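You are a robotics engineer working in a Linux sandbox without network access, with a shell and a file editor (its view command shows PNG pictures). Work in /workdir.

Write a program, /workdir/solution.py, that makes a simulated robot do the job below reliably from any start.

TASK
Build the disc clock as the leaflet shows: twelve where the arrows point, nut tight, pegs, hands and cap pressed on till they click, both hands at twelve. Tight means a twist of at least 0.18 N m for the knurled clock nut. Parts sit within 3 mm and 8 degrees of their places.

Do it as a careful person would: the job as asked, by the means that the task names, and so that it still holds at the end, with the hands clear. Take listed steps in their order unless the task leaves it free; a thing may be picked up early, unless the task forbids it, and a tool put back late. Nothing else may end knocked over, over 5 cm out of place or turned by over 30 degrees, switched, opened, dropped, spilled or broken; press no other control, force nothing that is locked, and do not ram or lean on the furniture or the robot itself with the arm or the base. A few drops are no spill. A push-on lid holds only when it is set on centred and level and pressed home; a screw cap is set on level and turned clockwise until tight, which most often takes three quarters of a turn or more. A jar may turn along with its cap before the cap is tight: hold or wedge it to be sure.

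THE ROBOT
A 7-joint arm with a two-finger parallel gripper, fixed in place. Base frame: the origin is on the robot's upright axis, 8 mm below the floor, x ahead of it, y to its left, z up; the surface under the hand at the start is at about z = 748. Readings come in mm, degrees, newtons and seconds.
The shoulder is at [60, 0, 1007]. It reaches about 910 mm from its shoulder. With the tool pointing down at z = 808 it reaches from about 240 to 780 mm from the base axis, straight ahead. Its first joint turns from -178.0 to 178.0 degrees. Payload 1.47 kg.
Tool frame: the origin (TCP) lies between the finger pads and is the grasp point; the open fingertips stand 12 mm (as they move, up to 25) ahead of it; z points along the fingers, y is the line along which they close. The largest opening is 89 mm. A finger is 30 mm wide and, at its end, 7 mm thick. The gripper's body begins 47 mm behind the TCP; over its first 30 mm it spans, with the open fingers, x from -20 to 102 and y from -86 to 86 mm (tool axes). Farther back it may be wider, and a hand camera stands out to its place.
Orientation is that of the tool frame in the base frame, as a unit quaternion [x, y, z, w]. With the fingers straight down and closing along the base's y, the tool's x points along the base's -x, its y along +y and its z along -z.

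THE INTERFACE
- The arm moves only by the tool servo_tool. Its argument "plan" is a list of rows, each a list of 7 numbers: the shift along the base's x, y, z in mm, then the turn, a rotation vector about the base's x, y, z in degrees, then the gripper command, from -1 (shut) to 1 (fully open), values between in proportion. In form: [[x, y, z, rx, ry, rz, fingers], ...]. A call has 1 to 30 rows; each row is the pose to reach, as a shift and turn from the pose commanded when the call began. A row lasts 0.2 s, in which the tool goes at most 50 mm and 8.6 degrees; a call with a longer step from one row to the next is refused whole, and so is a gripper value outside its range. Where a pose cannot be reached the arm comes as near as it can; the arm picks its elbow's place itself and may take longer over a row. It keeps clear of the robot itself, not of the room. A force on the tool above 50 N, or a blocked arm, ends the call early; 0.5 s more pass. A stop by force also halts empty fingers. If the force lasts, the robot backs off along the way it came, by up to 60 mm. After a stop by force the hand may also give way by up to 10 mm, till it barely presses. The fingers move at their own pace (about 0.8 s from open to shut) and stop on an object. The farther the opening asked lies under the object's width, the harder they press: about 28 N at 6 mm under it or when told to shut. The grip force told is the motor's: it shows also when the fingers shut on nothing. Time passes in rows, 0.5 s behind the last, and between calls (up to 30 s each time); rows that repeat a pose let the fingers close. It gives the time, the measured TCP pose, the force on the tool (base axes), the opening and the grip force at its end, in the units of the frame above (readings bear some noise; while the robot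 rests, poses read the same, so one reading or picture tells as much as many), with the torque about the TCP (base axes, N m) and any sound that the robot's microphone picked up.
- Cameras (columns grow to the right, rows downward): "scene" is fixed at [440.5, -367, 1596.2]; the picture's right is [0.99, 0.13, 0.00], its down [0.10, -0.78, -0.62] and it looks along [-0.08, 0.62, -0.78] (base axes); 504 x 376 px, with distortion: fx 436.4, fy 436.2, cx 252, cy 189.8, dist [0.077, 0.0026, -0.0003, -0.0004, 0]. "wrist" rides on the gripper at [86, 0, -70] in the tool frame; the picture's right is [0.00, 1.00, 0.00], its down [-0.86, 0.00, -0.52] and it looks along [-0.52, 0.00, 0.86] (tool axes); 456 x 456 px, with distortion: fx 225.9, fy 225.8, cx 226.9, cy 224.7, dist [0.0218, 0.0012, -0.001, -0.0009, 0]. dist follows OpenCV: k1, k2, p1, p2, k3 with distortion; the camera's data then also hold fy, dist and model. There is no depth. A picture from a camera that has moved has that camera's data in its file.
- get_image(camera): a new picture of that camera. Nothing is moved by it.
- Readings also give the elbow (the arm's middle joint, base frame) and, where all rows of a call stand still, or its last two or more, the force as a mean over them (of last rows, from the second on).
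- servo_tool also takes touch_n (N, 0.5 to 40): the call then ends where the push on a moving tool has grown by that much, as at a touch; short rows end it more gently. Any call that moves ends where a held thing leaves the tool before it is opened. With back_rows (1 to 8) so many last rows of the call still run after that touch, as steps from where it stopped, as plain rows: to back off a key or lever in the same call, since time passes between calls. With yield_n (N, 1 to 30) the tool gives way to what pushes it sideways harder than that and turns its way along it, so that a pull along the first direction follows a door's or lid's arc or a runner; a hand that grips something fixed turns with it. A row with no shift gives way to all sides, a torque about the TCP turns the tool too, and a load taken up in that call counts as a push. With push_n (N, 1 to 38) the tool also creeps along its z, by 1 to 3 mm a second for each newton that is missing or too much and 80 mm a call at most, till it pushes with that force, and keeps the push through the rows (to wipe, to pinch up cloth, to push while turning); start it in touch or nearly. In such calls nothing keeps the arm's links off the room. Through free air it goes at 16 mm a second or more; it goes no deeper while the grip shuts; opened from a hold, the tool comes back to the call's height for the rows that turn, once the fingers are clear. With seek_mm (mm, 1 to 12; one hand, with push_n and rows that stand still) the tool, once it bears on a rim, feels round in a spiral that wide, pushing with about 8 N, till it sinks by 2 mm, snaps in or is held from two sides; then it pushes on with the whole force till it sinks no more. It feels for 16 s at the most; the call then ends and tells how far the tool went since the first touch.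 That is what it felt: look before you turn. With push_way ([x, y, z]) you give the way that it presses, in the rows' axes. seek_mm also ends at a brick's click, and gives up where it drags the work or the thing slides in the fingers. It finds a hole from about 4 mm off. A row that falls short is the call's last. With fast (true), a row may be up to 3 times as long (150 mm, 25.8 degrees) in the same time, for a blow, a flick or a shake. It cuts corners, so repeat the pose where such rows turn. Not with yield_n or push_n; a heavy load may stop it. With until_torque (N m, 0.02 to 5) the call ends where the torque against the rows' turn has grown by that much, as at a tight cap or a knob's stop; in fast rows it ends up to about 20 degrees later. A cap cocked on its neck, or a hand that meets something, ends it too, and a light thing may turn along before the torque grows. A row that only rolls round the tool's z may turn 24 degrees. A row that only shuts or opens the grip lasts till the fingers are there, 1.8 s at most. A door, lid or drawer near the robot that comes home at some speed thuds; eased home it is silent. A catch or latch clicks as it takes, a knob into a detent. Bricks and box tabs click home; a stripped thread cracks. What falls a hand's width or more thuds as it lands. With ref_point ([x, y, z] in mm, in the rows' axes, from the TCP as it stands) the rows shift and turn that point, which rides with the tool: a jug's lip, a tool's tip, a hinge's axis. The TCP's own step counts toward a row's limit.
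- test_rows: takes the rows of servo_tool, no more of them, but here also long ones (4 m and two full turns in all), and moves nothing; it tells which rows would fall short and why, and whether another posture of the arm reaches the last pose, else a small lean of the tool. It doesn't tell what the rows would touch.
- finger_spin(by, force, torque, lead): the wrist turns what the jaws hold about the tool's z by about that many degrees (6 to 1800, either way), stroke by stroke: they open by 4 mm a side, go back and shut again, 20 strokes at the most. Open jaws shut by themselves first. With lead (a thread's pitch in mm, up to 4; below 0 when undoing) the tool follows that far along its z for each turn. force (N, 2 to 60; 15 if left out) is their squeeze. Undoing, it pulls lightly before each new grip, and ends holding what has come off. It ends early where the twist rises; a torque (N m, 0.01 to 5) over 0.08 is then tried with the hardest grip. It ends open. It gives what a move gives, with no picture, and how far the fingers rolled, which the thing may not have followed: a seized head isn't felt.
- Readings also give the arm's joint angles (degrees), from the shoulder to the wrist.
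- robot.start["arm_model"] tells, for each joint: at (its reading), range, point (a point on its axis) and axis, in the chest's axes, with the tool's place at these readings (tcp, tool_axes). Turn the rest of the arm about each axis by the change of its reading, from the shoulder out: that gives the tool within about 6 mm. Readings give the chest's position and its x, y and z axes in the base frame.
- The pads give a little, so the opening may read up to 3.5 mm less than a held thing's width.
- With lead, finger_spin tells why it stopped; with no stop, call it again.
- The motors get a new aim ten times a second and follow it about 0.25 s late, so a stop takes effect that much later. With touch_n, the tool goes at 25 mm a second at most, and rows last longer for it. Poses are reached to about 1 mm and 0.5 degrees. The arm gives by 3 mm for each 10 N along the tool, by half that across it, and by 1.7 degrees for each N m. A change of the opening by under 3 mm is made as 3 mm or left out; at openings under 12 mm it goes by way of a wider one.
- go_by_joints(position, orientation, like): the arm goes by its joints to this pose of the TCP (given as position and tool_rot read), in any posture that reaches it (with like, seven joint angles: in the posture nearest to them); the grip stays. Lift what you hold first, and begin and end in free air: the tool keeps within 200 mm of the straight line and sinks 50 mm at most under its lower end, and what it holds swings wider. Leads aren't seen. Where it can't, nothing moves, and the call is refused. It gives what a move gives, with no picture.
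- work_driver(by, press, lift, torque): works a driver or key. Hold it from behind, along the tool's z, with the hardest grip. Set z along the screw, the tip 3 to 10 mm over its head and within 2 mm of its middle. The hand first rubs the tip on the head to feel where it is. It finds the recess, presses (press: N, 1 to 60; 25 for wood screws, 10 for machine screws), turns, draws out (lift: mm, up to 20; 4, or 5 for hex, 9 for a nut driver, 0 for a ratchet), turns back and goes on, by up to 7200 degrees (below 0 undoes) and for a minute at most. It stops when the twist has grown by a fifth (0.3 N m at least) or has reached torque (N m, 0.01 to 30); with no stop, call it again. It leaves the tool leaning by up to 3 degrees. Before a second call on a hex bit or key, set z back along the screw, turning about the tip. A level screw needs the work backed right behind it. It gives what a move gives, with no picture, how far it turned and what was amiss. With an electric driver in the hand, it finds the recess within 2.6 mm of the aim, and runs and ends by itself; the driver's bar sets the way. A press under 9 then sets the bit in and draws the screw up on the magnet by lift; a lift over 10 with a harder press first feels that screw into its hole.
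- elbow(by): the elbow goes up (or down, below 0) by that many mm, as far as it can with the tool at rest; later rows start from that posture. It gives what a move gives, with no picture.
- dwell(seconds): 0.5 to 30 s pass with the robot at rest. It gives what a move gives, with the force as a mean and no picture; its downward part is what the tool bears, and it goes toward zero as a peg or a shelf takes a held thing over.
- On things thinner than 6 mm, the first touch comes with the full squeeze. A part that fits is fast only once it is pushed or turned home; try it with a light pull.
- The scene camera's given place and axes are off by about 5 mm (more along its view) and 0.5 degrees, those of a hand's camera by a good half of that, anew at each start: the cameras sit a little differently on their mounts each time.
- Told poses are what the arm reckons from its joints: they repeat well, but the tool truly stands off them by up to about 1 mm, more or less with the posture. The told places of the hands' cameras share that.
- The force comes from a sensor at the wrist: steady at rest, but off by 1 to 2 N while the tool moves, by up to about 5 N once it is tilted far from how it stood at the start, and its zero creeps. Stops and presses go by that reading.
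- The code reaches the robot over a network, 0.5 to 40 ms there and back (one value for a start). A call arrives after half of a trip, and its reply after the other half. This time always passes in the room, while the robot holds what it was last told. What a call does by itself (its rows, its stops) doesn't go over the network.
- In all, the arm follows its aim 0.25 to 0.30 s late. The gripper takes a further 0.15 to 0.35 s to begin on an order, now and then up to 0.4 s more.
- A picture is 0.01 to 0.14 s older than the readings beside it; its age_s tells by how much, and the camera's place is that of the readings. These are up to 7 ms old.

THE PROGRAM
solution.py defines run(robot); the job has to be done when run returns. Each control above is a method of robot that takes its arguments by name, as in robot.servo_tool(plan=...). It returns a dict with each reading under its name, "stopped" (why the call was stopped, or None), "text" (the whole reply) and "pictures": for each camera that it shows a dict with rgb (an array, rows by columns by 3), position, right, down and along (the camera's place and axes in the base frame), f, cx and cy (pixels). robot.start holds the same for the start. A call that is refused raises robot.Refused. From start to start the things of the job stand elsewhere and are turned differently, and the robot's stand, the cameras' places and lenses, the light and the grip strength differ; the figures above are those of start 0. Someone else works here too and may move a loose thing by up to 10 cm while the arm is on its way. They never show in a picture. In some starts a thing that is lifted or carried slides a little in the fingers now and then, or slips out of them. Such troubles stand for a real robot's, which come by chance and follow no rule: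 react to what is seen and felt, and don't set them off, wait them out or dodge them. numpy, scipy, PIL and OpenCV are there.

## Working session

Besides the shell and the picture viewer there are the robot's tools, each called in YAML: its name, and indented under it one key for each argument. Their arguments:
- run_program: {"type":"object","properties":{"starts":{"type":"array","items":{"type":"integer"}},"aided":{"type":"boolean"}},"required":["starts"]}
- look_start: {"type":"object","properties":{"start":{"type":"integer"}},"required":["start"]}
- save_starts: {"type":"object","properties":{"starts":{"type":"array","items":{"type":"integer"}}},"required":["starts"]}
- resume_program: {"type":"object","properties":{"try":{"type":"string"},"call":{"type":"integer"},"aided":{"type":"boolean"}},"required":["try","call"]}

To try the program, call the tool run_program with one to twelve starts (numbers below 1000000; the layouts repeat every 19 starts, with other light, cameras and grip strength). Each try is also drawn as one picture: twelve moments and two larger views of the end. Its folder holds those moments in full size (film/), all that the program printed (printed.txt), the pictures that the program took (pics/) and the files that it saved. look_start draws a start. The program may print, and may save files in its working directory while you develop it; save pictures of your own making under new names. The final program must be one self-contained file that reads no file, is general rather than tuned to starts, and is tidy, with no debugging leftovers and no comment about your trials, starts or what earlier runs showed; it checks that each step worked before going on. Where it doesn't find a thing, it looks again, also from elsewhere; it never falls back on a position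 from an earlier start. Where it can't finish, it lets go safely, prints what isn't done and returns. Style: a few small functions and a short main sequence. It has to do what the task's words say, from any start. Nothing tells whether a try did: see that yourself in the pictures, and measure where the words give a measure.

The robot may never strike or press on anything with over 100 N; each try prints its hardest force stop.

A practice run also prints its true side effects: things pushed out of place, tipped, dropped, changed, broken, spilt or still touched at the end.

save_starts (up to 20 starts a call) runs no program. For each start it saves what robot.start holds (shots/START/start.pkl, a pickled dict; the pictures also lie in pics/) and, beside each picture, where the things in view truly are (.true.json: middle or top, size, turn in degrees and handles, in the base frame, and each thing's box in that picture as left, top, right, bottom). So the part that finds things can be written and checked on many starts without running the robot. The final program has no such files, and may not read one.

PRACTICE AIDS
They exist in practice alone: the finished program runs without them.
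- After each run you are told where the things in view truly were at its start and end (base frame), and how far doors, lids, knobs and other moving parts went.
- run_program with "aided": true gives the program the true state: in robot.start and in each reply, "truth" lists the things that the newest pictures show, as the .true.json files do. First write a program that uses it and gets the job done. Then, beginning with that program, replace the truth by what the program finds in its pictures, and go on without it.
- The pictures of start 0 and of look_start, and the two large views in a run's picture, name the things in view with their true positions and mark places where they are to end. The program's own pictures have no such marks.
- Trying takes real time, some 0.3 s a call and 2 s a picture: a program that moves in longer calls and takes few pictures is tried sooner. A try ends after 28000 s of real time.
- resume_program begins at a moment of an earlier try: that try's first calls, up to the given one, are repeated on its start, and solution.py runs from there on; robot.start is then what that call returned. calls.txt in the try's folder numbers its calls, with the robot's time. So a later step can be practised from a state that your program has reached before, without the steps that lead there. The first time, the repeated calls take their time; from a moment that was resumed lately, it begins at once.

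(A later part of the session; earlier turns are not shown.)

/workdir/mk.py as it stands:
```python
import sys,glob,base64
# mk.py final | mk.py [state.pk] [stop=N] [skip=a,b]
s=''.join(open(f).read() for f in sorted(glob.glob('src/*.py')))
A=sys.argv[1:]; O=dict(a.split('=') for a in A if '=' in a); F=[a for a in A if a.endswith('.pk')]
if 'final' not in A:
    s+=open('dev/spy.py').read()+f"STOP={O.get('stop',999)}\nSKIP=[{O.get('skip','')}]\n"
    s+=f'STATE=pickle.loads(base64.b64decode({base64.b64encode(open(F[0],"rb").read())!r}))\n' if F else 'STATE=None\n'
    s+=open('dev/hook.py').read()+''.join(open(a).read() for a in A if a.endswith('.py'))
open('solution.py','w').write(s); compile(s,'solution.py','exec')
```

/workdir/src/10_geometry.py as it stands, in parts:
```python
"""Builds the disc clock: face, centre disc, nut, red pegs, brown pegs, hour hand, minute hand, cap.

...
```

```bash
cd /workdir && for s in 101 105; do grep -E '^(NUDGE|nudge|LAID|covered|examined|!!!|===|let go)' runs/045_start$s/log.txt | grep -v refused | awk '/=== mount \[/{f=1} f||/LAID/' | sed 's/brown peg/bp/g'| cut -c1-230; done
```

```text
LAID [268.6  85.5   0. ]
LAID [287.1 -87.2  -0. ]
LAID [168.    8.9   0. ]
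=== mount [('centre disc', 0)] call 161 cpu 31 real 186
covered ['bp [271.3  96.3   7.6] t90 y1 m0.53']
nudge bp [271.3  96.3   7.6] t90 y1 m0.53 call 187
nudged bp [199.5 138.1   7. ] t90 y1 m0.53 <true[ 51.5 -45.7   0.3] t90> call 194
!!! TROUBLE the bp is not where it was call 202
examined bp [ 287.6 -108.     7. ] t90 y-49 m0.81 <true[0.2 0.3 0.4] t90> im 209
nudge bp [ 287.6 -108.     7. ] t90 y-49 m0.81 call 209
nudged None None call 209
examined bp [ 287.3 -108.     6.8] t90 y-47 m0.66 <true[0.6 0.4 0.5] t90> im 217
examined bp [150.4   7.2   6.9] t94 y153 m0.85 <true[-0.2 -0.1  0.3] t90> im 224
nudge bp [150.4   7.2   6.9] t94 y153 m0.85 call 224
nudged None None call 224
examined bp [150.4   7.3   6.9] t90 y155 m0.81 <true[-0.2 -0.3  0.5] t90> im 231
LAID [283.2 -87.2   0. ]
LAID [342.2   8.8   0. ]
LAID [263.8  85.9   0. ]
LAID [167.5  10.    0. ]
=== mount [('centre disc', 0)] call 165 cpu 21 real 192
covered ['bp [156.5  26.6   7.1] t90 y166 m0.71', 'bp [290.8 -93.8   7.2] t90 y-94 m0.70']
nudge bp [156.5  26.6   7.1] t90 y166 m0.71 call 189
nudged bp [123.8  81.6   7.5] t90 y166 m0.71 <true[ 35.8 -37.9   0.1] t90> call 196
!!! TROUBLE the bp is not where it was call 204
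examined bp [ 280.8 -128.7    6.8] t90 y112 m0.86 <true[-0.4 -1.   0.8] t90> im 211
let go bp [118.6 101.2   6.9] t90 y92 m1.00 <true[ 2.5 -1.1  0.7] t90>
examined bp [290.6 -94.2   7.3] t90 y-93 m0.63 <true[-0.2 -0.8  0.3] t90> im 252
nudge bp [290.6 -94.2   7.3] t90 y-93 m0.63 call 252
nudged bp [ 360.6 -113.6    6.6] t90 y-93 m0.63 <true[-43.7  23.4   1. ] t90> call 259
!!! TROUBLE the bp is not where it was call 268
examined bp [318.8 -89.    7.3] t90 y-61 m0.68 <true[-0.6 -0.9  0.4] t90> im 274
nudge bp [318.8 -89.    7.3] t90 y-61 m0.68 call 274
nudged None None call 274
examined bp [318.5 -88.8   7.5] t90 y-57 m0.72 <true[-0.2 -0.9  0.1] t90> im 280
examined bp [159.4  45.    6.9] t90 y154 m0.86 <true[ 0.3 -0.8  0.7] t90> im 289
nudge bp [159.4  45.    6.9] t90 y154 m0.86 call 289
nudged None None call 289
examined bp [159.2  44.7   6.7] t90 y153 m0.81 <true[ 0.5 -0.4  0.9] t90> im 296
```

```bash
cd /workdir; cat src/30_vision.py src/35_finding.py; python mk.py final; python -m pyflakes solution.py 2>&1 | head; awk 'length>130' solution.py | wc -l; awk 'length>120' solution.py | wc -l
```

```text
# ---------------------------------------------------------------- seeing

@dataclass
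class Camera:
    mount: np.ndarray       # the true camera frame within the told one
    wood: np.ndarray        # the chroma that the kit's wood has in this light


class View:
    """A wrist picture, with where it was taken from."""

    def __init__(self, camera, picture, fingers=()):
        self.camera, self.lens = camera, picture
        self.rgb = cv2.GaussianBlur(picture["rgb"].astype(np.float32), (0, 0), 0.7)
        self.told = pose(picture["position"])
        self.told[:3, :3] = np.transpose([picture["right"], picture["down"], picture["along"]])
        self.shade, self.chroma = np.log(self.rgb[..., 1] + 4), -np.diff(np.log(self.rgb + 4))
        self.maps = {}
        self.open = np.pad(np.ones(np.subtract(self.rgb.shape[:2], 6), np.float32), 3)
        for finger in fingers:
            self.blank(finger)

    def blank(self, corners):
        """Takes a convex thing, and what it hides, out of the picture."""
        cv2.fillConvexPoly(self.open, cv2.convexHull(self.pixels(corners).astype(np.int32)), 0)

    @property
    def frame(self):
        return self.told @ self.camera.mount

    def pixels(self, points):
        lens, local = self.lens, apply(inv(self.frame), points)
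        x, y = np.moveaxis(local[..., :2] / np.maximum(local[..., 2:], 10), -1, 0)
        k1, k2, p1, p2, k3 = lens["dist"]
        r = np.minimum(x * x + y * y, 4)
        gain = 1 + r * (k1 + r * (k2 + r * k3))
        return np.stack([lens["f"] * (x * gain + 2 * p1 * x * y + p2 * (r + 2 * x * x)) + lens["cx"],
                         lens["fy"] * (y * gain + 2 * p2 * x * y + p1 * (r + 2 * y * y)) + lens["cy"]], -1)

    def likeness(self, colour):
        """A map from -1 to 1 that is positive where the picture has that colour."""
        if colour not in self.maps:
            self.maps[colour] = np.clip(self.measure(colour), -1, 1).astype(np.float32)
        return self.maps[colour]

    def measure(self, colour):
        if colour in ("dark", "light"):
            kind = cv2.MORPH_BLACKHAT if colour == "dark" else cv2.MORPH_TOPHAT
            return cv2.morphologyEx(self.shade, kind, np.ones((23, 23))) / 0.2 - 2
        red, yellow = np.moveaxis(self.chroma - self.camera.wood, -1, 0)
        ruddy = red - 0.6 * yellow      # zero for wood and for grey things, lit or shaded
        if colour == "fringe":          # the blurred edges of red and blue things look brown
            return ndimage.binary_dilation(ndimage.binary_opening((ruddy > 0.42) | (yellow < -0.5), iterations=2), iterations=4)
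        if colour == "brown":           # bright wood bleeds into the hue of small dark things
            return np.where(self.likeness("fringe"), -1, (ruddy - 0.07) / 0.07 + 0.3 * self.likeness("dark"))
        if colour == "brass":
            glare = ndimage.binary_dilation(self.rgb[..., 1] > 247, iterations=3)
            glare &= ndimage.binary_dilation(ndimage.binary_opening(yellow > 0.5), iterations=20)
            return np.where(glare, 1, (yellow - 0.3) / 0.15)
        return {"red": (ruddy - 0.38) / 0.2,
                "green": np.minimum(-ruddy - 0.2, -red - 0.25) / 0.15,
                "blue": (-yellow - 0.48) / 0.12,
                "wood": np.minimum(yellow + 0.15, 0.2 - abs(ruddy)) / 0.1}[colour]

    def shows(self, colour, points):
        """The likeness at these points in space; 0 where they are out of sight."""
        return sample(self.likeness(colour) * self.open, self.pixels(points))


def sample(image, pixels):
    grid = pixels.astype(np.float32)
    if grid.ndim == 2:
        return cv2.remap(image, grid[None], None, cv2.INTER_LINEAR)[0]
    return cv2.remap(image, grid, None, cv2.INTER_LINEAR)


def level_grid(centre, half, pitch):
    steps = np.arange(-half, half + pitch / 2, pitch)
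    return lattice(steps, steps, 0).reshape(len(steps), -1, 3) + centre


def outline(shape, where, view):
    """Points in space on the shape's silhouette, and its outward normals in the picture."""
    hulls = []
    for piece in shape.pieces:
        corners = apply(where, piece)
        pixels = view.pixels(corners)
        order = cv2.convexHull(pixels.astype(np.float32), returnPoints=False)[:, 0]
        order = np.r_[order, order[0]]
        edges = np.diff(pixels[order], axis=0)
        lengths = norm(edges, axis=1) + 1e-9
        normals = edges[:, ::-1] * [1, -1] / lengths[:, None]
        run = np.r_[0, np.cumsum(lengths)]
        marks = np.arange(0, run[-1], max(2, run[-1] / 150))
        points = np.transpose([np.interp(marks, run, axis) for axis in corners[order].T])
        hulls.append((points, normals[np.searchsorted(run, marks, "right") - 1],
                      normals, (normals * pixels[order[:-1]]).sum(1)))
    points, normals = (np.vstack([hull[k] for hull in hulls]) for k in (0, 1))
    just_outside = view.pixels(points) + normals
    keep = sample(view.open, just_outside) > 0.99
    if shape.colour == "brown":
        keep &= sample(view.likeness("fringe"), just_outside) < 0.5
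    for _, _, sides, offsets in hulls:
        keep &= (just_outside @ sides.T - offsets).max(1) > 0
    return points[keep], normals[keep]


def edge_offsets(view, colour, pixels, normals, reach):
    """How far along each normal the colour ends, in pixels, and how clearly it does."""
    steps = np.arange(-reach - 2, reach + 2.1, 0.5)
    profile = sample(view.likeness(colour), pixels[:, None] + steps[:, None] * normals[:, None])
    total = np.cumsum(profile, 1)
    clarity = np.clip(np.minimum(total.max(1), total.max(1) - total[:, -1]) / 2, 0, 1)
    rough = steps[total.argmax(1)] + 0.25
    across = rough[:, None] + np.arange(-2.25, 2.3, 0.5)
    colours = sample(view.rgb, pixels[:, None] + across[..., None] * normals[:, None])
    contrast = colours[:, :1] - colours[:, -1:]
    cover = ((colours - colours[:, -1:]) * contrast).sum(2) / ((contrast ** 2).sum(2) + 1e-6)
    return rough + np.clip(np.clip(cover, 0, 1).sum(1) / 2 - 2.5, -1, 1), clarity


def edge_equations(shape, where, view, reach, visible):
    """Silhouette points, how fast each crosses its edge as it moves, its offset and its clarity."""
    points, normals = outline(shape, where, view)
    if visible:
        keep = visible(points, view.frame[:3, 3])
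        points, normals = points[keep], normals[keep]
    if not len(points):
        return points, points, np.zeros(0), np.zeros(0)
    pixels = view.pixels(points[:, None] + np.vstack([np.zeros(3), 0.1 * np.eye(3)]))
    slopes = ((pixels[:, 1:] - pixels[:, :1]) * normals[:, None]).sum(2) / 0.1
    return (points, slopes) + edge_offsets(view, shape.colour, pixels[:, 0], normals, reach)


def motion_rows(frame, points, slopes):
    """How the edges move with a small shift and turn along the frame's axes."""
    slopes = slopes @ frame[:3, :3]
    return np.c_[slopes, np.radians(np.cross(apply(inv(frame), points), slopes))]


def fit(shape, where, views, loose, reaches=(6, 4, 3, 2, 2), axes=np.eye(4), pivot=None, visible=None, calibrate=False):
    """Moves a shape till its silhouette lies on the pictures' edges; gives the pose and the share that does.

    loose tells how far the first guess may be off along and about the axes. With calibrate, the camera's
    seat on its mount is solved for as well.
    """
    stiffness = 1 / np.maximum(np.r_[loose, np.multiply(calibrate, [4, 4, 4, 0.5, 0.5, 0.5])], 1e-4) ** 2
    moved, match = np.zeros(12), 0
    for reach in reaches:
        hinge = placed(axes, apply(where, shape.middle if pivot is None else pivot))
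        found = [edge_equations(shape, where, view, reach, visible) for view in views]
        rows = np.vstack([np.c_[motion_rows(hinge, *edges[:2]), -motion_rows(view.frame, *edges[:2])]
                          for view, edges in zip(views, found)])
        offsets, clarity = (np.concatenate([edges[k] for edges in found]) for k in (2, 3))
        if len(offsets) < 8:
            return where, 0
        change = np.zeros(12)
        for scale in (reach, reach / 2, reach / 4):
            weighted = rows.T * clarity / (1 + ((offsets - rows @ change) / scale) ** 2)
            change = np.linalg.solve(weighted @ rows + np.diag(stiffness), weighted @ offsets - stiffness * moved)
        moved += change
        where = hinge @ pose(change[:3], change[3:6]) @ inv(hinge) @ where
        if calibrate:
            views[0].camera.mount = views[0].camera.mount @ pose(change[6:9], change[9:])
        match = np.mean(clarity * np.exp(-(offsets - rows @ change) ** 2))
    return where, match


def patches(mask, grid):
    """The connected patches of a mask over a level grid, each as its points."""
    labels, _ = ndimage.label(mask)
    return [grid[window][labels[window] == k + 1] for k, window in enumerate(ndimage.find_objects(labels))]


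def wooden_things(views, centre):
    """Middle, sides (the shorter first) and the shorter side's bearing of every large wooden patch."""
    grid = level_grid(centre, 800, 2)
    for view in views:
        wood = ndimage.binary_opening(view.shows("wood", grid) > 0, iterations=2)
        for patch in patches(wood, grid):
            middle, sides, angle = cv2.minAreaRect(patch[:, :2].astype(np.float32))
            if min(sides) > 80:
                yield np.r_[middle, centre[2]], np.sort(sides), angle + 90 * (sides[0] > sides[1]), view


def best_fit(shape, guesses, views, loose, reaches):
    fits = [fit(shape, guess, views, loose, reaches) for guess in guesses]
    return max(fits, key=lambda result: result[1], default=(None, 0))


def toward_twelve(face, views):
    """Turns the face's frame so that x points at the widest of its four numerals."""
    def ink(frame, patch):
        return np.mean([np.maximum(view.shows("dark", apply(frame, patch)), 0) for view in views])

    frames = [face @ turned(z=angle) for angle in range(0, 360, 30)]
    numeral = lattice(range(46, 66), range(-10, 11), FACE.height)
    first = max(range(3), key=lambda k: sum(ink(frame, numeral) for frame in frames[k::3]))
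    return max(frames[first::3], key=lambda frame: ink(frame, lattice(range(42, 70), range(-15, 16), FACE.height)))


class Relief:
    """How high things stand over each square millimetre of the table."""

    def __init__(self, things, centre):
        self.origin, self.table = centre[:2] - 1000, centre[2]
        self.heights = np.full((2000, 2000), self.table, np.float32)
        pieces = [apply(thing.pose, piece) for thing in things for piece in thing.shape.pieces]
        for piece in sorted(pieces, key=lambda corners: corners[:, 2].max()):
            hull = cv2.convexHull(np.rint(piece[:, :2] - self.origin).astype(np.int32))
            cv2.fillConvexPoly(self.heights, hull, piece[:, 2].max())

    def cells(self, points):
        cells = np.clip(np.rint(points[..., :2] - self.origin).astype(int), 0, len(self.heights) - 1)
        return cells[..., 1], cells[..., 0]

    def under(self, points):
        return self.heights[self.cells(points)]

    def room(self, points, level):
        """How far it is to the next thing that stands over the level; tall things count as nearer."""
        return np.minimum(*[cv2.distanceTransform(np.uint8(self.heights < level + height), cv2.DIST_L2, 5)[self.cells(points)] - extra
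                            for height, extra in ((1, 0), (22, 20))])

    def gap(self, points):
        return (points[..., 2] - self.under(points)).min()

    def in_sight(self, points, eye):
        rays = (eye - points) / (eye - points)[..., 2:]
        return np.all([points[..., 2] + rise > self.under(points + rise * rays) for rise in (3, 6, 10, 20, 35)], 0)


def attitudes(shape, heading):
    """The ways in which a part may have come to rest, upright first."""
    if shape.length:
        return [turned(z=heading) @ turned(x=roll) for roll in (0, 45, -45, 90, -90, 135, -135, 180)]
    rings = [(35, 60), (90, 60)] if shape in (DISC, NUT) else [(50, 60), (90, 36), (130, 60)]
    tipped = [turned(z=yaw + tilt / 2) @ turned(y=tilt) for tilt, pitch in rings for yaw in range(0, 360, pitch)]
    return [turned()] + tipped + [turned(y=180)] * (shape not in (DISC, NUT))


def plausibility(shape, where, views, relief):
    """Favours a pose that rests on something, and that stands or lies square."""
    points, tilt = apply(where, shape.points), tilt_of(where)
    supports = np.unique(relief.under(points))
    merit = 0.04 * (abs(wrapped(4 * tilt)) < 0.1) + 0.04 * (tilt < 0.1 and not shape.length)
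    if tilt < 15:
        supports = np.r_[supports, supports[supports > relief.table + 10] - shape.band[0]]
    if tilt < 30 and shape is RED_PEG:      # upside down it has the same outline, but its stem shows within that
        top = apply(where, lathe((2, 18), (4, 18), (6, 18)))
        merit -= 2 * max(min(sample(view.shade, view.pixels(top)).std() for view in views) - 0.1, 0)
    return merit - 0.03 * abs(points[:, 2].min() - supports).min()


def recognise(shape, middle, heading, views, relief):
    """The part that lies about there, in the pose that matches the pictures best."""
    def refined(attitude, middle, loose, reaches=(4, 3, 2, 2)):
        where, match = fit(shape, placed(attitude, middle) @ pose(-shape.middle), views, loose, reaches, visible=relief.in_sight)
        return Part(shape, where, match + plausibility(shape, where, views, relief))

    fits = [refined(attitude, middle, [9, 9, 6, 15, 15, 15], (12, 8, 5, 3, 2)) for attitude in attitudes(shape, heading)]
    for part in fits[:1] + sorted(fits[1:], key=lambda part: -part.match)[:4]:
        hinge = np.cross(UP, part.pose[:3, 2]) + 1e-9
        square = turned(*hinge / norm(hinge) * -wrapped(4 * tilt_of(part.pose)) / 4) @ part.pose
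        fits += [refined(square, part.middle, [4, 4, 4, 0, 0, 20]), refined(part.pose, part.middle, [4, 4, 4, 20, 20, 20])]
    return max(fits, key=lambda part: part.match)


def find_parts(views, relief, centre, half, fixed):
    """The loose parts that the pictures show round a place, among the fixed things."""
    grid = level_grid(centre, half + 40, 1)
    grid[..., 2] = relief.under(grid) + 8
    bounds = Relief([thing for thing in fixed if thing.shape in (LEAFLET, KEEP_OUT)], np.r_[centre[:2], relief.table])
    inside = (abs(grid - centre)[..., :2].max(2) < half) & (bounds.under(grid) < relief.table + 1)
    sights = [(view, view.pixels(grid), relief.in_sight(grid, eye) * (100 / norm(grid - eye, axis=2)) ** 6)
              for view in views for eye in [view.frame[:3, 3]]]
    for colour in dict.fromkeys(shape.colour for shape in SMALL_PARTS):
        votes = sum(sample(view.likeness(colour) * view.open, pixels) * weight for view, pixels, weight in sights)
        room = ndimage.distance_transform_edt(ndimage.binary_fill_holes(votes > 0))
        wanted = np.all([inside] + [apart(grid, thing.middle) > thing.shape.radius + 4
                                    for thing in fixed if thing.shape.colour == colour], 0)
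        while (room * wanted).max() > 3.5:
            cell = np.unravel_index((room * wanted).argmax(), room.shape)
            spot, distance = grid[cell], apart(grid, grid[cell])
            shapes = sorted((shape for shape in SMALL_PARTS if shape.colour == colour),
                            key=lambda shape: abs(0.9 * shape.radius - room[cell]))
            part = Part(shapes[0], pose(spot), 0)
            if room[cell] >= room[distance < 3].max():
                heading = bearing(grid[(room > 0) & (distance < 40)].mean(0) - spot)
                for shape in shapes:
                    if part.match < 0.6:
                        part = max(part, recognise(shape, spot, heading, views, relief), key=lambda part: part.match)
            if part.match > 0.38 and all(norm(part.middle - thing.middle) > 6 for thing in fixed):
                fixed = [*fixed, part]
                yield part
            room[distance < part.shape.radius + part.shape.length + 5] = 0


python3.13: No module named pyflakes
7
32
```

```bash
cd /workdir && python mk.py
```

```text
(no output)
```

run_program:
  starts: [108,109,110,111,112,113,114,115,116,117,118]

```text
start 108: the program ran to its end; ended at 1993 s after 1146 calls; force stops 0; side effects: none; picture: runs/046_start108/film.png
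truly, at the start (base frame, mm): clock face middle [342.0, 505.0, 778.0], turned -52.0 degrees; brown centre disc middle [704.0, 237.0, 762.0], turned -52.0 degrees; small brown peg middle [481.0, 75.0, 752.0], turned 105.0 degrees; small brown peg middle [529.0, 6.0, 752.0], turned -165.0 degrees; small brown peg middle [570.0, 16.0, 760.0], turned -52.0 degrees; small brown peg middle [661.0, -130.0, 752.0], turned 174.0 degrees; small brown peg middle [547.0, 126.0, 760.0], turned -52.0 degrees; small brown peg middle [578.0, 86.0, 760.0], turned -52.0 degrees; small brown peg middle [610.0, 47.0, 760.0], turned -52.0 degrees; small brown peg middle [741.0, 17.0, 752.0], turned -149.0 degrees; large red peg middle [491.0, 166.0, 754.0], turned 122.0 degrees; large red peg middle [618.0, 118.0, 760.0], turned -52.0 degrees; large red peg middle [649.0, 78.0, 760.0], turned -52.0 degrees; large red peg middle [702.0, 81.0, 754.0], turned 142.0 degrees; knurled clock nut middle [655.0, 198.0, 763.0], turned -52.0 degrees; short blue hour hand middle [755.0, 145.0, 755.0], turned -49.0 degrees
truly, at the end (base frame, mm): clock face middle [500.0, 305.0, 783.0], turned -52.0 degrees; brown centre disc middle [500.0, 305.0, 794.0], turned -31.0 degrees; small brown peg middle [582.0, 316.0, 793.0], turned 38.0 degrees; small brown peg middle [577.0, 274.0, 793.0], turned 124.0 degrees; small brown peg middle [423.0, 336.0, 793.0], turned -6.0 degrees; small brown peg middle [512.0, 223.0, 793.0], turned -116.0 degrees; small brown peg middle [489.0, 387.0, 793.0], turned -21.0 degrees; small brown peg middle [469.0, 228.0, 793.0], turned -37.0 degrees; small brown peg middle [418.0, 293.0, 793.0], turned -14.0 degrees; small brown peg middle [531.0, 382.0, 793.0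], turned -84.0 degrees; large red peg middle [566.0, 356.0, 793.0], turned 99.0 degrees; large red peg middle [551.0, 239.0, 793.0], turned -43.0 degrees; large red peg middle [435.0, 254.0, 793.0], turned -34.0 degrees; large red peg middle [449.0, 370.0, 793.0], turned 161.0 degrees; knurled clock nut middle [500.0, 305.0, 801.0], turned -43.0 degrees; short blue hour hand middle [516.0, 317.0, 810.0], turned -52.0 degrees

start 109: the program ran to its end; ended at 1957 s after 1344 calls; force stops 0; side effects: clock peg6 on the floor; picture: runs/046_start109/film.png
truly, at the start (base frame, mm): clock face middle [244.0, 445.0, 782.0], turned -50.0 degrees; brown centre disc middle [610.0, 187.0, 767.0], turned -44.0 degrees; small brown peg middle [389.0, 114.0, 757.0], turned 120.0 degrees; small brown peg middle [439.0, -47.0, 757.0], turned -175.0 degrees; small brown peg middle [484.0, -38.0, 765.0], turned -50.0 degrees; small brown peg middle [659.0, -115.0, 757.0], turned -114.0 degrees; small brown peg middle [455.0, 110.0, 759.0], turned 63.0 degrees; small brown peg middle [490.0, 32.0, 765.0], turned -50.0 degrees; small brown peg middle [522.0, -6.0, 765.0], turned -50.0 degrees; small brown peg middle [556.0, -90.0, 757.0], turned 102.0 degrees; large red peg middle [551.0, 240.0, 759.0], turned 127.0 degrees; large red peg middle [528.0, 64.0, 765.0], turned -50.0 degrees; large red peg middle [560.0, 26.0, 765.0], turned -50.0 degrees; large red peg middle [660.0, -30.0, 759.0], turned 32.0 degrees; knurled clock nut middle [564.0, 145.0, 768.0], turned -50.0 degrees; short blue hour hand middle [648.0, 82.0, 762.0], turned -56.0 degrees
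truly, at the end (base frame, mm): clock face middle [406.0, 249.0, 788.0], turned -52.0 degrees; brown centre disc middle [406.0, 249.0, 798.0], turned -3.0 degrees; small brown peg middle [389.0, 114.0, 757.0], turned 120.0 degrees; small brown peg middle [439.0, -47.0, 757.0], turned -175.0 degrees; small brown peg middle [484.0, -38.0, 765.0], turned -50.0 degrees; small brown peg middle [659.0, -115.0, 757.0], turned -114.0 degrees; small brown peg middle [455.0, 110.0, 759.0], turned 63.0 degrees; small brown peg middle [490.0, 32.0, 765.0], turned -50.0 degrees; small brown peg middle [522.0, -6.0, 765.0], turned -50.0 degrees; small brown peg middle [556.0, -90.0, 757.0], turned 102.0 degrees; large red peg middle [457.0, 184.0, 798.0], turned 121.0 degrees; large red peg middle [341.0, 198.0, 798.0], turned -30.0 degrees; large red peg middle [472.0, 300.0, 798.0], turned 67.0 degrees; knurled clock nut middle [406.0, 249.0, 805.0], turned -43.0 degrees; short blue hour hand middle [648.0, 82.0, 762.0], turned -56.0 degrees; long green minute hand middle [679.0, 63.0, 767.0], turned -50.0 degrees
Stopped, as no red peg is to be seen. Not mounted: red peg, brown peg, brown peg, brown peg, brown peg, brown peg, brown peg, brown peg, brown peg, hour hand, minute hand, cap.

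start 110: the program ran to its end; ended at 1757 s after 1005 calls; force stops 1, the hardest at 50 N; side effects: none; picture: runs/046_start110/film.png
truly, at the start (base frame, mm): clock face middle [456.0, 174.0, 780.0], turned -87.0 degrees; brown centre disc middle [585.0, -259.0, 764.0], turned -90.0 degrees; small brown peg middle [331.0, -226.0, 754.0], turned 91.0 degrees; small brown peg middle [354.0, -306.0, 762.0], turned -87.0 degrees; small brown peg middle [319.0, -388.0, 754.0], turned 132.0 degrees; small brown peg middle [519.0, -460.0, 754.0], turned 27.0 degrees; small brown peg middle [401.0, -254.0, 762.0], turned -87.0 degrees; small brown peg middle [403.0, -304.0, 762.0], turned -87.0 degrees; small brown peg middle [406.0, -354.0, 762.0], turned -87.0 degrees; small brown peg middle [408.0, -404.0, 762.0], turned -87.0 degrees; large red peg middle [451.0, -252.0, 762.0], turned -87.0 degrees; large red peg middle [490.0, -280.0, 757.0], turned 158.0 degrees; large red peg middle [456.0, -352.0, 762.0], turned -87.0 degrees; large red peg middle [343.0, -491.0, 757.0], turned -77.0 degrees; knurled clock nut middle [530.0, -258.0, 765.0], turned -87.0 degrees; short blue hour hand middle [578.0, -356.0, 760.0], turned -96.0 degrees
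truly, at the end (base frame, mm): clock face middle [468.0, -81.0, 785.0], turned -88.0 degrees; brown centre disc middle [469.0, -81.0, 796.0], turned -70.0 degrees; small brown peg middle [541.0, -119.0, 796.0], turned -111.0 degrees; small brown peg middle [398.0, -125.0, 796.0], turned -62.0 degrees; small brown peg middle [512.0, -151.0, 796.0], turned 84.0 degrees; small brown peg middle [538.0, -37.0, 796.0], turned -105.0 degrees; small brown peg middle [429.0, -154.0, 796.0], turned -80.0 degrees; small brown peg middle [507.0, -7.0, 796.0], turned -41.0 degrees; small brown peg middle [395.0, -42.0, 796.0], turned -49.0 degrees; small brown peg middle [424.0, -10.0, 795.0], turned -41.0 degrees; large red peg middle [551.0, -78.0, 796.0], turned -69.0 degrees; large red peg middle [471.0, -164.0, 796.0], turned 137.0 degrees; large red peg middle [385.0, -84.0, 796.0], turned -57.0 degrees; large red peg middle [465.0, 2.0, 796.0], turned -17.0 degrees; knurled clock nut middle [468.0, -81.0, 803.0], turned -73.0 degrees; short blue hour hand middle [488.0, -82.0, 812.0], turned -93.0 degrees

start 111: the program ran to its end; ended at 4128 s after 2890 calls; force stops 0; side effects: none; picture: runs/046_start111/film.png
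truly, at the start (base frame, mm): clock face middle [343.0, 450.0, 772.0], turned -46.0 degrees; brown centre disc middle [728.0, 217.0, 756.0], turned -46.0 degrees; small brown peg middle [525.0, 87.0, 746.0], turned -108.0 degrees; small brown peg middle [581.0, 21.0, 754.0], turned -46.0 degrees; small brown peg middle [616.0, -16.0, 754.0], turned -46.0 degrees; small brown peg middle [696.0, -147.0, 746.0], turned -150.0 degrees; small brown peg middle [583.0, 91.0, 754.0], turned -46.0 degrees; small brown peg middle [617.0, 55.0, 754.0], turned -46.0 degrees; small brown peg middle [652.0, 19.0, 754.0], turned -46.0 degrees; small brown peg middle [686.0, -17.0, 754.0], turned -46.0 degrees; large red peg middle [582.0, 173.0, 749.0], turned -125.0 degrees; large red peg middle [692.0, 116.0, 749.0], turned 169.0 degrees; large red peg middle [721.0, 83.0, 749.0], turned 171.0 degrees; large red peg middle [756.0, -32.0, 749.0], turned 146.0 degrees; knurled clock nut middle [685.0, 177.0, 757.0], turned -59.0 degrees; short blue hour hand middle [764.0, 125.0, 757.0], turned -46.0 degrees
truly, at the end (base frame, mm): clock face middle [519.0, 266.0, 777.0], turned -48.0 degrees; brown centre disc middle [519.0, 266.0, 788.0], turned -38.0 degrees; small brown peg middle [524.0, 85.0, 746.0], turned -116.0 degrees; small brown peg middle [536.0, 185.0, 787.0], turned -29.0 degrees; small brown peg middle [545.0, 345.0, 788.0], turned -44.0 degrees; small brown peg middle [598.0, 240.0, 788.0], turned -99.0 degrees; small brown peg middle [493.0, 187.0, 787.0], turned -33.0 degrees; small brown peg middle [438.0, 249.0, 787.0], turned -14.0 degrees; small brown peg middle [600.0, 283.0, 788.0], turned 105.0 degrees; large red peg middle [581.0, 321.0, 788.0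], turned -116.0 degrees; large red peg middle [463.0, 328.0, 788.0], turned 163.0 degrees; large red peg middle [457.0, 211.0, 788.0], turned 158.0 degrees; large red peg middle [574.0, 204.0, 788.0], turned 114.0 degrees; knurled clock nut middle [519.0, 266.0, 795.0], turned -51.0 degrees; short blue hour hand middle [764.0, 125.0, 757.0], turned -46.0 degrees; long green minute hand middle [803.0, 99.0, 757.0], turned -46.0 degrees
Stopped, as no brown peg is to be seen. Not mounted: brown peg, hour hand, minute hand, cap.

start 112: the program ran to its end; ended at 2005 s after 1183 calls; force stops 0; side effects: none; picture: runs/046_start112/film.png
truly, at the start (base frame, mm): clock face middle [458.0, 173.0, 774.0], turned -91.0 degrees; brown centre disc middle [561.0, -266.0, 758.0], turned -94.0 degrees; small brown peg middle [266.0, -241.0, 748.0], turned -157.0 degrees; small brown peg middle [285.0, -376.0, 748.0], turned 68.0 degrees; small brown peg middle [324.0, -350.0, 756.0], turned -91.0 degrees; small brown peg middle [292.0, -461.0, 748.0], turned 122.0 degrees; small brown peg middle [376.0, -251.0, 756.0], turned -91.0 degrees; small brown peg middle [375.0, -301.0, 756.0], turned -91.0 degrees; small brown peg middle [374.0, -351.0, 756.0], turned -91.0 degrees; small brown peg middle [327.0, -497.0, 748.0], turned -174.0 degrees; large red peg middle [426.0, -251.0, 756.0], turned -91.0 degrees; large red peg middle [425.0, -301.0, 756.0], turned -91.0 degrees; large red peg middle [458.0, -364.0, 750.0], turned 74.0 degrees; large red peg middle [371.0, -455.0, 750.0], turned -12.0 degrees; knurled clock nut middle [505.0, -263.0, 759.0], turned -91.0 degrees; short blue hour hand middle [534.0, -365.0, 754.0], turned -92.0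 degrees
truly, at the end (base frame, mm): clock face middle [454.0, -82.0, 779.0], turned -91.0 degrees; brown centre disc middle [455.0, -82.0, 790.0], turned -87.0 degrees; small brown peg middle [495.0, -154.0, 789.0], turned 2.0 degrees; small brown peg middle [526.0, -41.0, 789.0], turned 53.0 degrees; small brown peg middle [413.0, -9.0, 789.0], turned -38.0 degrees; small brown peg middle [412.0, -153.0, 789.0], turned 37.0 degrees; small brown peg middle [526.0, -124.0, 789.0], turned -64.0 degrees; small brown peg middle [382.0, -122.0, 789.0], turned -66.0 degrees; small brown peg middle [383.0, -39.0, 789.0], turned -51.0 degrees; small brown peg middle [496.0, -10.0, 789.0], turned 54.0 degrees; large red peg middle [537.0, -82.0, 789.0], turned -72.0 degrees; large red peg middle [453.0, -165.0, 789.0], turned -64.0 degrees; large red peg middle [371.0, -81.0, 789.0], turned 67.0 degrees; large red peg middle [455.0, 1.0, 789.0], turned 65.0 degrees; knurled clock nut middle [454.0, -82.0, 797.0], turned -81.0 degrees; short blue hour hand middle [458.0, -403.0, 747.0], turned 95.0 degrees
Stopped, as the hour hand cannot be taken where it lies. Not mounted: hour hand, minute hand, cap.

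start 113: the program ran to its end; ended at 2200 s after 1274 calls; force stops 0; side effects: none; picture: runs/046_start113/film.png
truly, at the start (base frame, mm): clock face middle [138.0, 526.0, 774.0], turned -42.0 degrees; brown centre disc middle [539.0, 322.0, 759.0], turned -44.0 degrees; small brown peg middle [302.0, 221.0, 749.0], turned -87.0 degrees; small brown peg middle [380.0, 83.0, 749.0], turned 65.0 degrees; small brown peg middle [416.0, 35.0, 749.0], turned 111.0 degrees; small brown peg middle [464.0, 0.0, 749.0], turned -101.0 degrees; small brown peg middle [345.0, 204.0, 749.0], turned -2.0 degrees; small brown peg middle [444.0, 155.0, 756.0], turned -42.0 degrees; small brown peg middle [482.0, 122.0, 756.0], turned -42.0 degrees; small brown peg middle [519.0, 89.0, 756.0], turned -42.0 degrees; large red peg middle [429.0, 273.0, 751.0], turned -149.0 degrees; large red peg middle [522.0, 203.0, 751.0], turned -60.0 degrees; large red peg middle [558.0, 164.0, 750.0], turned -48.0 degrees; large red peg middle [594.0, 145.0, 751.0], turned 139.0 degrees; knurled clock nut middle [500.0, 278.0, 760.0], turned -42.0 degrees; short blue hour hand middle [592.0, 230.0, 754.0], turned -49.0 degrees
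truly, at the end (base frame, mm): clock face middle [329.0, 356.0, 780.0], turned -42.0 degrees; brown centre disc middle [329.0, 357.0, 790.0], turned 30.0 degrees; small brown peg middle [410.0, 339.0, 790.0], turned -57.0 degrees; small brown peg middle [347.0, 438.0, 790.0], turned -55.0 degrees; small brown peg middle [354.0, 277.0, 790.0], turned -52.0 degrees; small brown peg middle [304.0, 436.0, 790.0], turned -82.0 degrees; small brown peg middle [408.0, 381.0, 790.0], turned -51.0 degrees; small brown peg middle [311.0, 275.0, 790.0], turned -8.0 degrees; small brown peg middle [250.0, 331.0, 790.0], turned 0.0 degrees; small brown peg middle [248.0, 374.0, 790.0], turned 3.0 degrees; large red peg middle [385.0, 418.0, 790.0], turned -39.0 degrees; large red peg middle [268.0, 413.0, 790.0], turned -42.0 degrees; large red peg middle [390.0, 300.0, 790.0], turned 14.0 degrees; large red peg middle [273.0, 295.0, 790.0], turned -18.0 degrees; knurled clock nut middle [329.0, 356.0, 797.0], turned -31.0 degrees; short blue hour hand middle [343.0, 371.0, 806.0], turned -43.0 degrees

start 114: the program ran to its end; ended at 814 s after 422 calls; force stops 0; side effects: none; picture: runs/046_start114/film.png
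truly, at the start (base frame, mm): clock face middle [201.0, 506.0, 779.0], turned -47.0 degrees; brown centre disc middle [584.0, 269.0, 763.0], turned -47.0 degrees; small brown peg middle [289.0, 213.0, 753.0], turned -179.0 degrees; small brown peg middle [408.0, 55.0, 753.0], turned -122.0 degrees; small brown peg middle [469.0, 38.0, 761.0], turned -47.0 degrees; small brown peg middle [662.0, -16.0, 753.0], turned -26.0 degrees; small brown peg middle [378.0, 131.0, 753.0], turned 135.0 degrees; small brown peg middle [471.0, 109.0, 761.0], turned -47.0 degrees; small brown peg middle [506.0, 72.0, 761.0], turned -47.0 degrees; small brown peg middle [659.0, 44.0, 753.0], turned 107.0 degrees; large red peg middle [474.0, 179.0, 761.0], turned -47.0 degrees; large red peg middle [549.0, 160.0, 756.0], turned -48.0 degrees; large red peg middle [542.0, 107.0, 761.0], turned -47.0 degrees; large red peg middle [603.0, 45.0, 755.0], turned -176.0 degrees; knurled clock nut middle [538.0, 226.0, 764.0], turned -47.0 degrees; short blue hour hand middle [619.0, 177.0, 764.0], turned -47.0 degrees
truly, at the end (base frame, mm): clock face middle [375.0, 321.0, 784.0], turned -48.0 degrees; brown centre disc middle [376.0, 320.0, 795.0], turned -32.0 degrees; small brown peg middle [289.0, 213.0, 753.0], turned -179.0 degrees; small brown peg middle [408.0, 55.0, 753.0], turned -122.0 degrees; small brown peg middle [469.0, 38.0, 761.0], turned -47.0 degrees; small brown peg middle [662.0, -16.0, 753.0], turned -26.0 degrees; small brown peg middle [378.0, 131.0, 753.0], turned 135.0 degrees; small brown peg middle [471.0, 109.0, 761.0], turned -47.0 degrees; small brown peg middle [506.0, 72.0, 761.0], turned -47.0 degrees; small brown peg middle [659.0, 44.0, 753.0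], turned 107.0 degrees; large red peg middle [437.0, 377.0, 794.0], turned -30.0 degrees; large red peg middle [487.0, 487.0, 759.0], turned -131.0 degrees; large red peg middle [431.0, 259.0, 794.0], turned -29.0 degrees; large red peg middle [314.0, 265.0, 794.0], turned -81.0 degrees; knurled clock nut middle [376.0, 321.0, 802.0], turned -45.0 degrees; short blue hour hand middle [619.0, 177.0, 764.0], turned -47.0 degrees
Stopped, as the red peg cannot be taken where it lies. Not mounted: red peg, brown peg, brown peg, brown peg, brown peg, brown peg, brown peg, brown peg, brown peg, hour hand, minute hand, cap.

start 115: the program ran to its end; ended at 1861 s after 1076 calls; force stops 0; side effects: none; picture: runs/046_start115/film.png
truly, at the start (base frame, mm): clock face middle [439.0, 311.0, 780.0], turned -83.0 degrees; brown centre disc middle [606.0, -108.0, 764.0], turned -91.0 degrees; small brown peg middle [328.0, -135.0, 754.0], turned -142.0 degrees; small brown peg middle [309.0, -191.0, 754.0], turned -82.0 degrees; small brown peg middle [375.0, -225.0, 762.0], turned -83.0 degrees; small brown peg middle [371.0, -378.0, 754.0], turned -21.0 degrees; small brown peg middle [413.0, -120.0, 762.0], turned -83.0 degrees; small brown peg middle [419.0, -170.0, 762.0], turned -83.0 degrees; small brown peg middle [425.0, -219.0, 762.0], turned -83.0 degrees; small brown peg middle [424.0, -345.0, 754.0], turned 20.0 degrees; large red peg middle [463.0, -114.0, 762.0], turned -83.0 degrees; large red peg middle [469.0, -164.0, 762.0], turned -83.0 degrees; large red peg middle [475.0, -214.0, 762.0], turned -83.0 degrees; large red peg middle [516.0, -349.0, 756.0], turned -115.0 degrees; knurled clock nut middle [545.0, -129.0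, 763.0], turned -85.0 degrees; short blue hour hand middle [578.0, -203.0, 765.0], turned -83.0 degrees
truly, at the end (base frame, mm): clock face middle [469.0, 57.0, 785.0], turned -85.0 degrees; brown centre disc middle [469.0, 57.0, 796.0], turned -74.0 degrees; small brown peg middle [544.0, 23.0, 795.0], turned 106.0 degrees; small brown peg middle [517.0, -10.0, 796.0], turned 65.0 degrees; small brown peg middle [421.0, 125.0, 795.0], turned -32.0 degrees; small brown peg middle [434.0, -18.0, 795.0], turned 103.0 degrees; small brown peg middle [503.0, 133.0, 796.0], turned -56.0 degrees; small brown peg middle [401.0, 9.0, 796.0], turned -55.0 degrees; small brown peg middle [393.0, 92.0, 795.0], turned -42.0 degrees; small brown peg middle [537.0, 105.0, 795.0], turned 139.0 degrees; large red peg middle [551.0, 65.0, 795.0], turned -43.0 degrees; large red peg middle [477.0, -25.0, 795.0], turned -76.0 degrees; large red peg middle [386.0, 49.0, 795.0], turned -47.0 degrees; large red peg middle [461.0, 140.0, 795.0], turned -50.0 degrees; knurled clock nut middle [469.0, 57.0, 803.0], turned -54.0 degrees; short blue hour hand middle [489.0, 60.0, 812.0], turned -82.0 degrees

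start 116: the program ran to its end; ended at 1827 s after 1038 calls; force stops 0; side effects: none; picture: runs/046_start116/film.png
truly, at the start (base frame, mm): clock face middle [407.0, 263.0, 772.0], turned -88.0 degrees; brown centre disc middle [542.0, -167.0, 756.0], turned -88.0 degrees; small brown peg middle [329.0, -127.0, 746.0], turned 136.0 degrees; small brown peg middle [302.0, -217.0, 754.0], turned -88.0 degrees; small brown peg middle [239.0, -244.0, 746.0], turned 131.0 degrees; small brown peg middle [254.0, -319.0, 746.0], turned -153.0 degrees; small brown peg middle [350.0, -165.0, 754.0], turned -88.0 degrees; small brown peg middle [352.0, -215.0, 754.0], turned -88.0 degrees; small brown peg middle [354.0, -265.0, 754.0], turned -88.0 degrees; small brown peg middle [356.0, -315.0, 754.0], turned -88.0 degrees; large red peg middle [289.0, -24.0, 748.0], turned 40.0 degrees; large red peg middle [402.0, -213.0, 754.0], turned -88.0 degrees; large red peg middle [451.0, -278.0, 748.0], turned 53.0 degrees; large red peg middle [406.0, -313.0, 754.0], turned -88.0 degrees; knurled clock nut middle [476.0, -179.0, 756.0], turned -89.0 degrees; short blue hour hand middle [508.0, -259.0, 757.0], turned -88.0 degrees
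truly, at the end (base frame, mm): clock face middle [417.0, 9.0, 777.0], turned -89.0 degrees; brown centre disc middle [418.0, 9.0, 788.0], turned -79.0 degrees; small brown peg middle [490.0, -31.0, 788.0], turned -83.0 degrees; small brown peg middle [346.0, -34.0, 788.0], turned -50.0 degrees; small brown peg middle [460.0, -62.0, 788.0], turned 82.0 degrees; small brown peg middle [488.0, 52.0, 787.0], turned 113.0 degrees; small brown peg middle [377.0, -64.0, 788.0], turned -70.0 degrees; small brown peg middle [457.0, 81.0, 787.0], turned -46.0 degrees; small brown peg middle [345.0, 49.0, 788.0], turned -36.0 degrees; small brown peg middle [374.0, 80.0, 788.0], turned -28.0 degrees; large red peg middle [500.0, 10.0, 788.0], turned 38.0 degrees; large red peg middle [419.0, -74.0, 788.0], turned -68.0 degrees; large red peg middle [334.0, 7.0, 788.0], turned 57.0 degrees; large red peg middle [416.0, 92.0, 788.0], turned -23.0 degrees; knurled clock nut middle [417.0, 9.0, 795.0], turned 51.0 degrees; short blue hour hand middle [437.0, 9.0, 804.0], turned -89.0 degrees

start 117: the program ran to its end; ended at 2193 s after 1263 calls; force stops 0; side effects: none; picture: runs/046_start117/film.png
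truly, at the start (base frame, mm): clock face middle [295.0, 503.0, 778.0], turned -39.0 degrees; brown centre disc middle [705.0, 317.0, 763.0], turned -39.0 degrees; small brown peg middle [409.0, 254.0, 753.0], turned -95.0 degrees; small brown peg middle [471.0, 139.0, 753.0], turned -162.0 degrees; small brown peg middle [621.0, 73.0, 761.0], turned -39.0 degrees; small brown peg middle [703.0, 17.0, 753.0], turned 28.0 degrees; small brown peg middle [440.0, 218.0, 753.0], turned -124.0 degrees; small brown peg middle [614.0, 143.0, 761.0], turned -39.0 degrees; small brown peg middle [653.0, 111.0, 761.0], turned -39.0 degrees; small brown peg middle [691.0, 79.0, 761.0], turned -39.0 degrees; large red peg middle [634.0, 243.0, 756.0], turned -42.0 degrees; large red peg middle [646.0, 182.0, 761.0], turned -39.0 degrees; large red peg middle [684.0, 150.0, 761.0], turned -39.0 degrees; large red peg middle [723.0, 118.0, 761.0], turned -39.0 degrees; knurled clock nut middle [665.0, 268.0, 764.0], turned -39.0 degrees; short blue hour hand middle [759.0, 237.0, 764.0], turned -45.0 degrees
truly, at the end (base frame, mm): clock face middle [491.0, 341.0, 784.0], turned -39.0 degrees; brown centre disc middle [491.0, 341.0, 794.0], turned -4.0 degrees; small brown peg middle [569.0, 370.0, 794.0], turned -60.0 degrees; small brown peg middle [573.0, 327.0, 794.0], turned -90.0 degrees; small brown peg middle [413.0, 312.0, 794.0], turned 5.0 degrees; small brown peg middle [520.0, 263.0, 794.0], turned -94.0 degrees; small brown peg middle [505.0, 423.0, 794.0], turned 141.0 degrees; small brown peg middle [462.0, 419.0, 794.0], turned 124.0 degrees; small brown peg middle [477.0, 259.0, 794.0], turned -20.0 degrees; small brown peg middle [409.0, 355.0, 794.0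], turned 6.0 degrees; large red peg middle [544.0, 405.0, 794.0], turned 13.0 degrees; large red peg middle [555.0, 288.0, 794.0], turned -28.0 degrees; large red peg middle [438.0, 277.0, 794.0], turned -24.0 degrees; large red peg middle [427.0, 394.0, 794.0], turned -4.0 degrees; knurled clock nut middle [492.0, 341.0, 801.0], turned -42.0 degrees; short blue hour hand middle [505.0, 357.0, 811.0], turned -39.0 degrees

start 118: the program ran to its end; ended at 1830 s after 1050 calls; force stops 0; side effects: none; picture: runs/046_start118/film.png
truly, at the start (base frame, mm): clock face middle [393.0, 254.0, 763.0], turned -89.0 degrees; brown centre disc middle [518.0, -183.0, 748.0], turned -90.0 degrees; small brown peg middle [260.0, -2.0, 738.0], turned -128.0 degrees; small brown peg middle [275.0, -223.0, 746.0], turned -89.0 degrees; small brown peg middle [240.0, -261.0, 738.0], turned 120.0 degrees; small brown peg middle [282.0, -383.0, 738.0], turned -176.0 degrees; small brown peg middle [361.0, -123.0, 738.0], turned -169.0 degrees; small brown peg middle [325.0, -222.0, 746.0], turned -89.0 degrees; small brown peg middle [325.0, -272.0, 746.0], turned -89.0 degrees; small brown peg middle [376.0, -425.0, 738.0], turned -125.0 degrees; large red peg middle [412.0, -110.0, 740.0], turned 108.0 degrees; large red peg middle [375.0, -222.0, 746.0], turned -89.0 degrees; large red peg middle [375.0, -272.0, 746.0], turned -89.0 degrees; large red peg middle [415.0, -405.0, 740.0], turned 24.0 degrees; knurled clock nut middle [451.0, -186.0, 749.0], turned -79.0 degrees; short blue hour hand middle [493.0, -274.0, 748.0], turned -100.0 degrees
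truly, at the end (base frame, mm): clock face middle [396.0, -1.0, 769.0], turned -91.0 degrees; brown centre disc middle [396.0, -2.0, 779.0], turned -81.0 degrees; small brown peg middle [468.0, -44.0, 779.0], turned -67.0 degrees; small brown peg middle [325.0, 41.0, 779.0], turned -40.0 degrees; small brown peg middle [437.0, -74.0, 779.0], turned -91.0 degrees; small brown peg middle [354.0, -73.0, 779.0], turned 82.0 degrees; small brown peg middle [468.0, 39.0, 779.0], turned -66.0 degrees; small brown peg middle [324.0, -42.0, 779.0], turned -55.0 degrees; small brown peg middle [355.0, 71.0, 779.0], turned -27.0 degrees; small brown peg middle [438.0, 70.0, 779.0], turned 102.0 degrees; large red peg middle [397.0, 82.0, 779.0], turned -173.0 degrees; large red peg middle [479.0, -2.0, 779.0], turned -63.0 degrees; large red peg middle [395.0, -84.0, 779.0], turned -60.0 degrees; large red peg middle [313.0, -1.0, 779.0], turned 70.0 degrees; knurled clock nut middle [396.0, -1.0, 786.0], turned -16.0 degrees; short blue hour hand middle [416.0, -2.0, 796.0], turned -93.0 degrees
```

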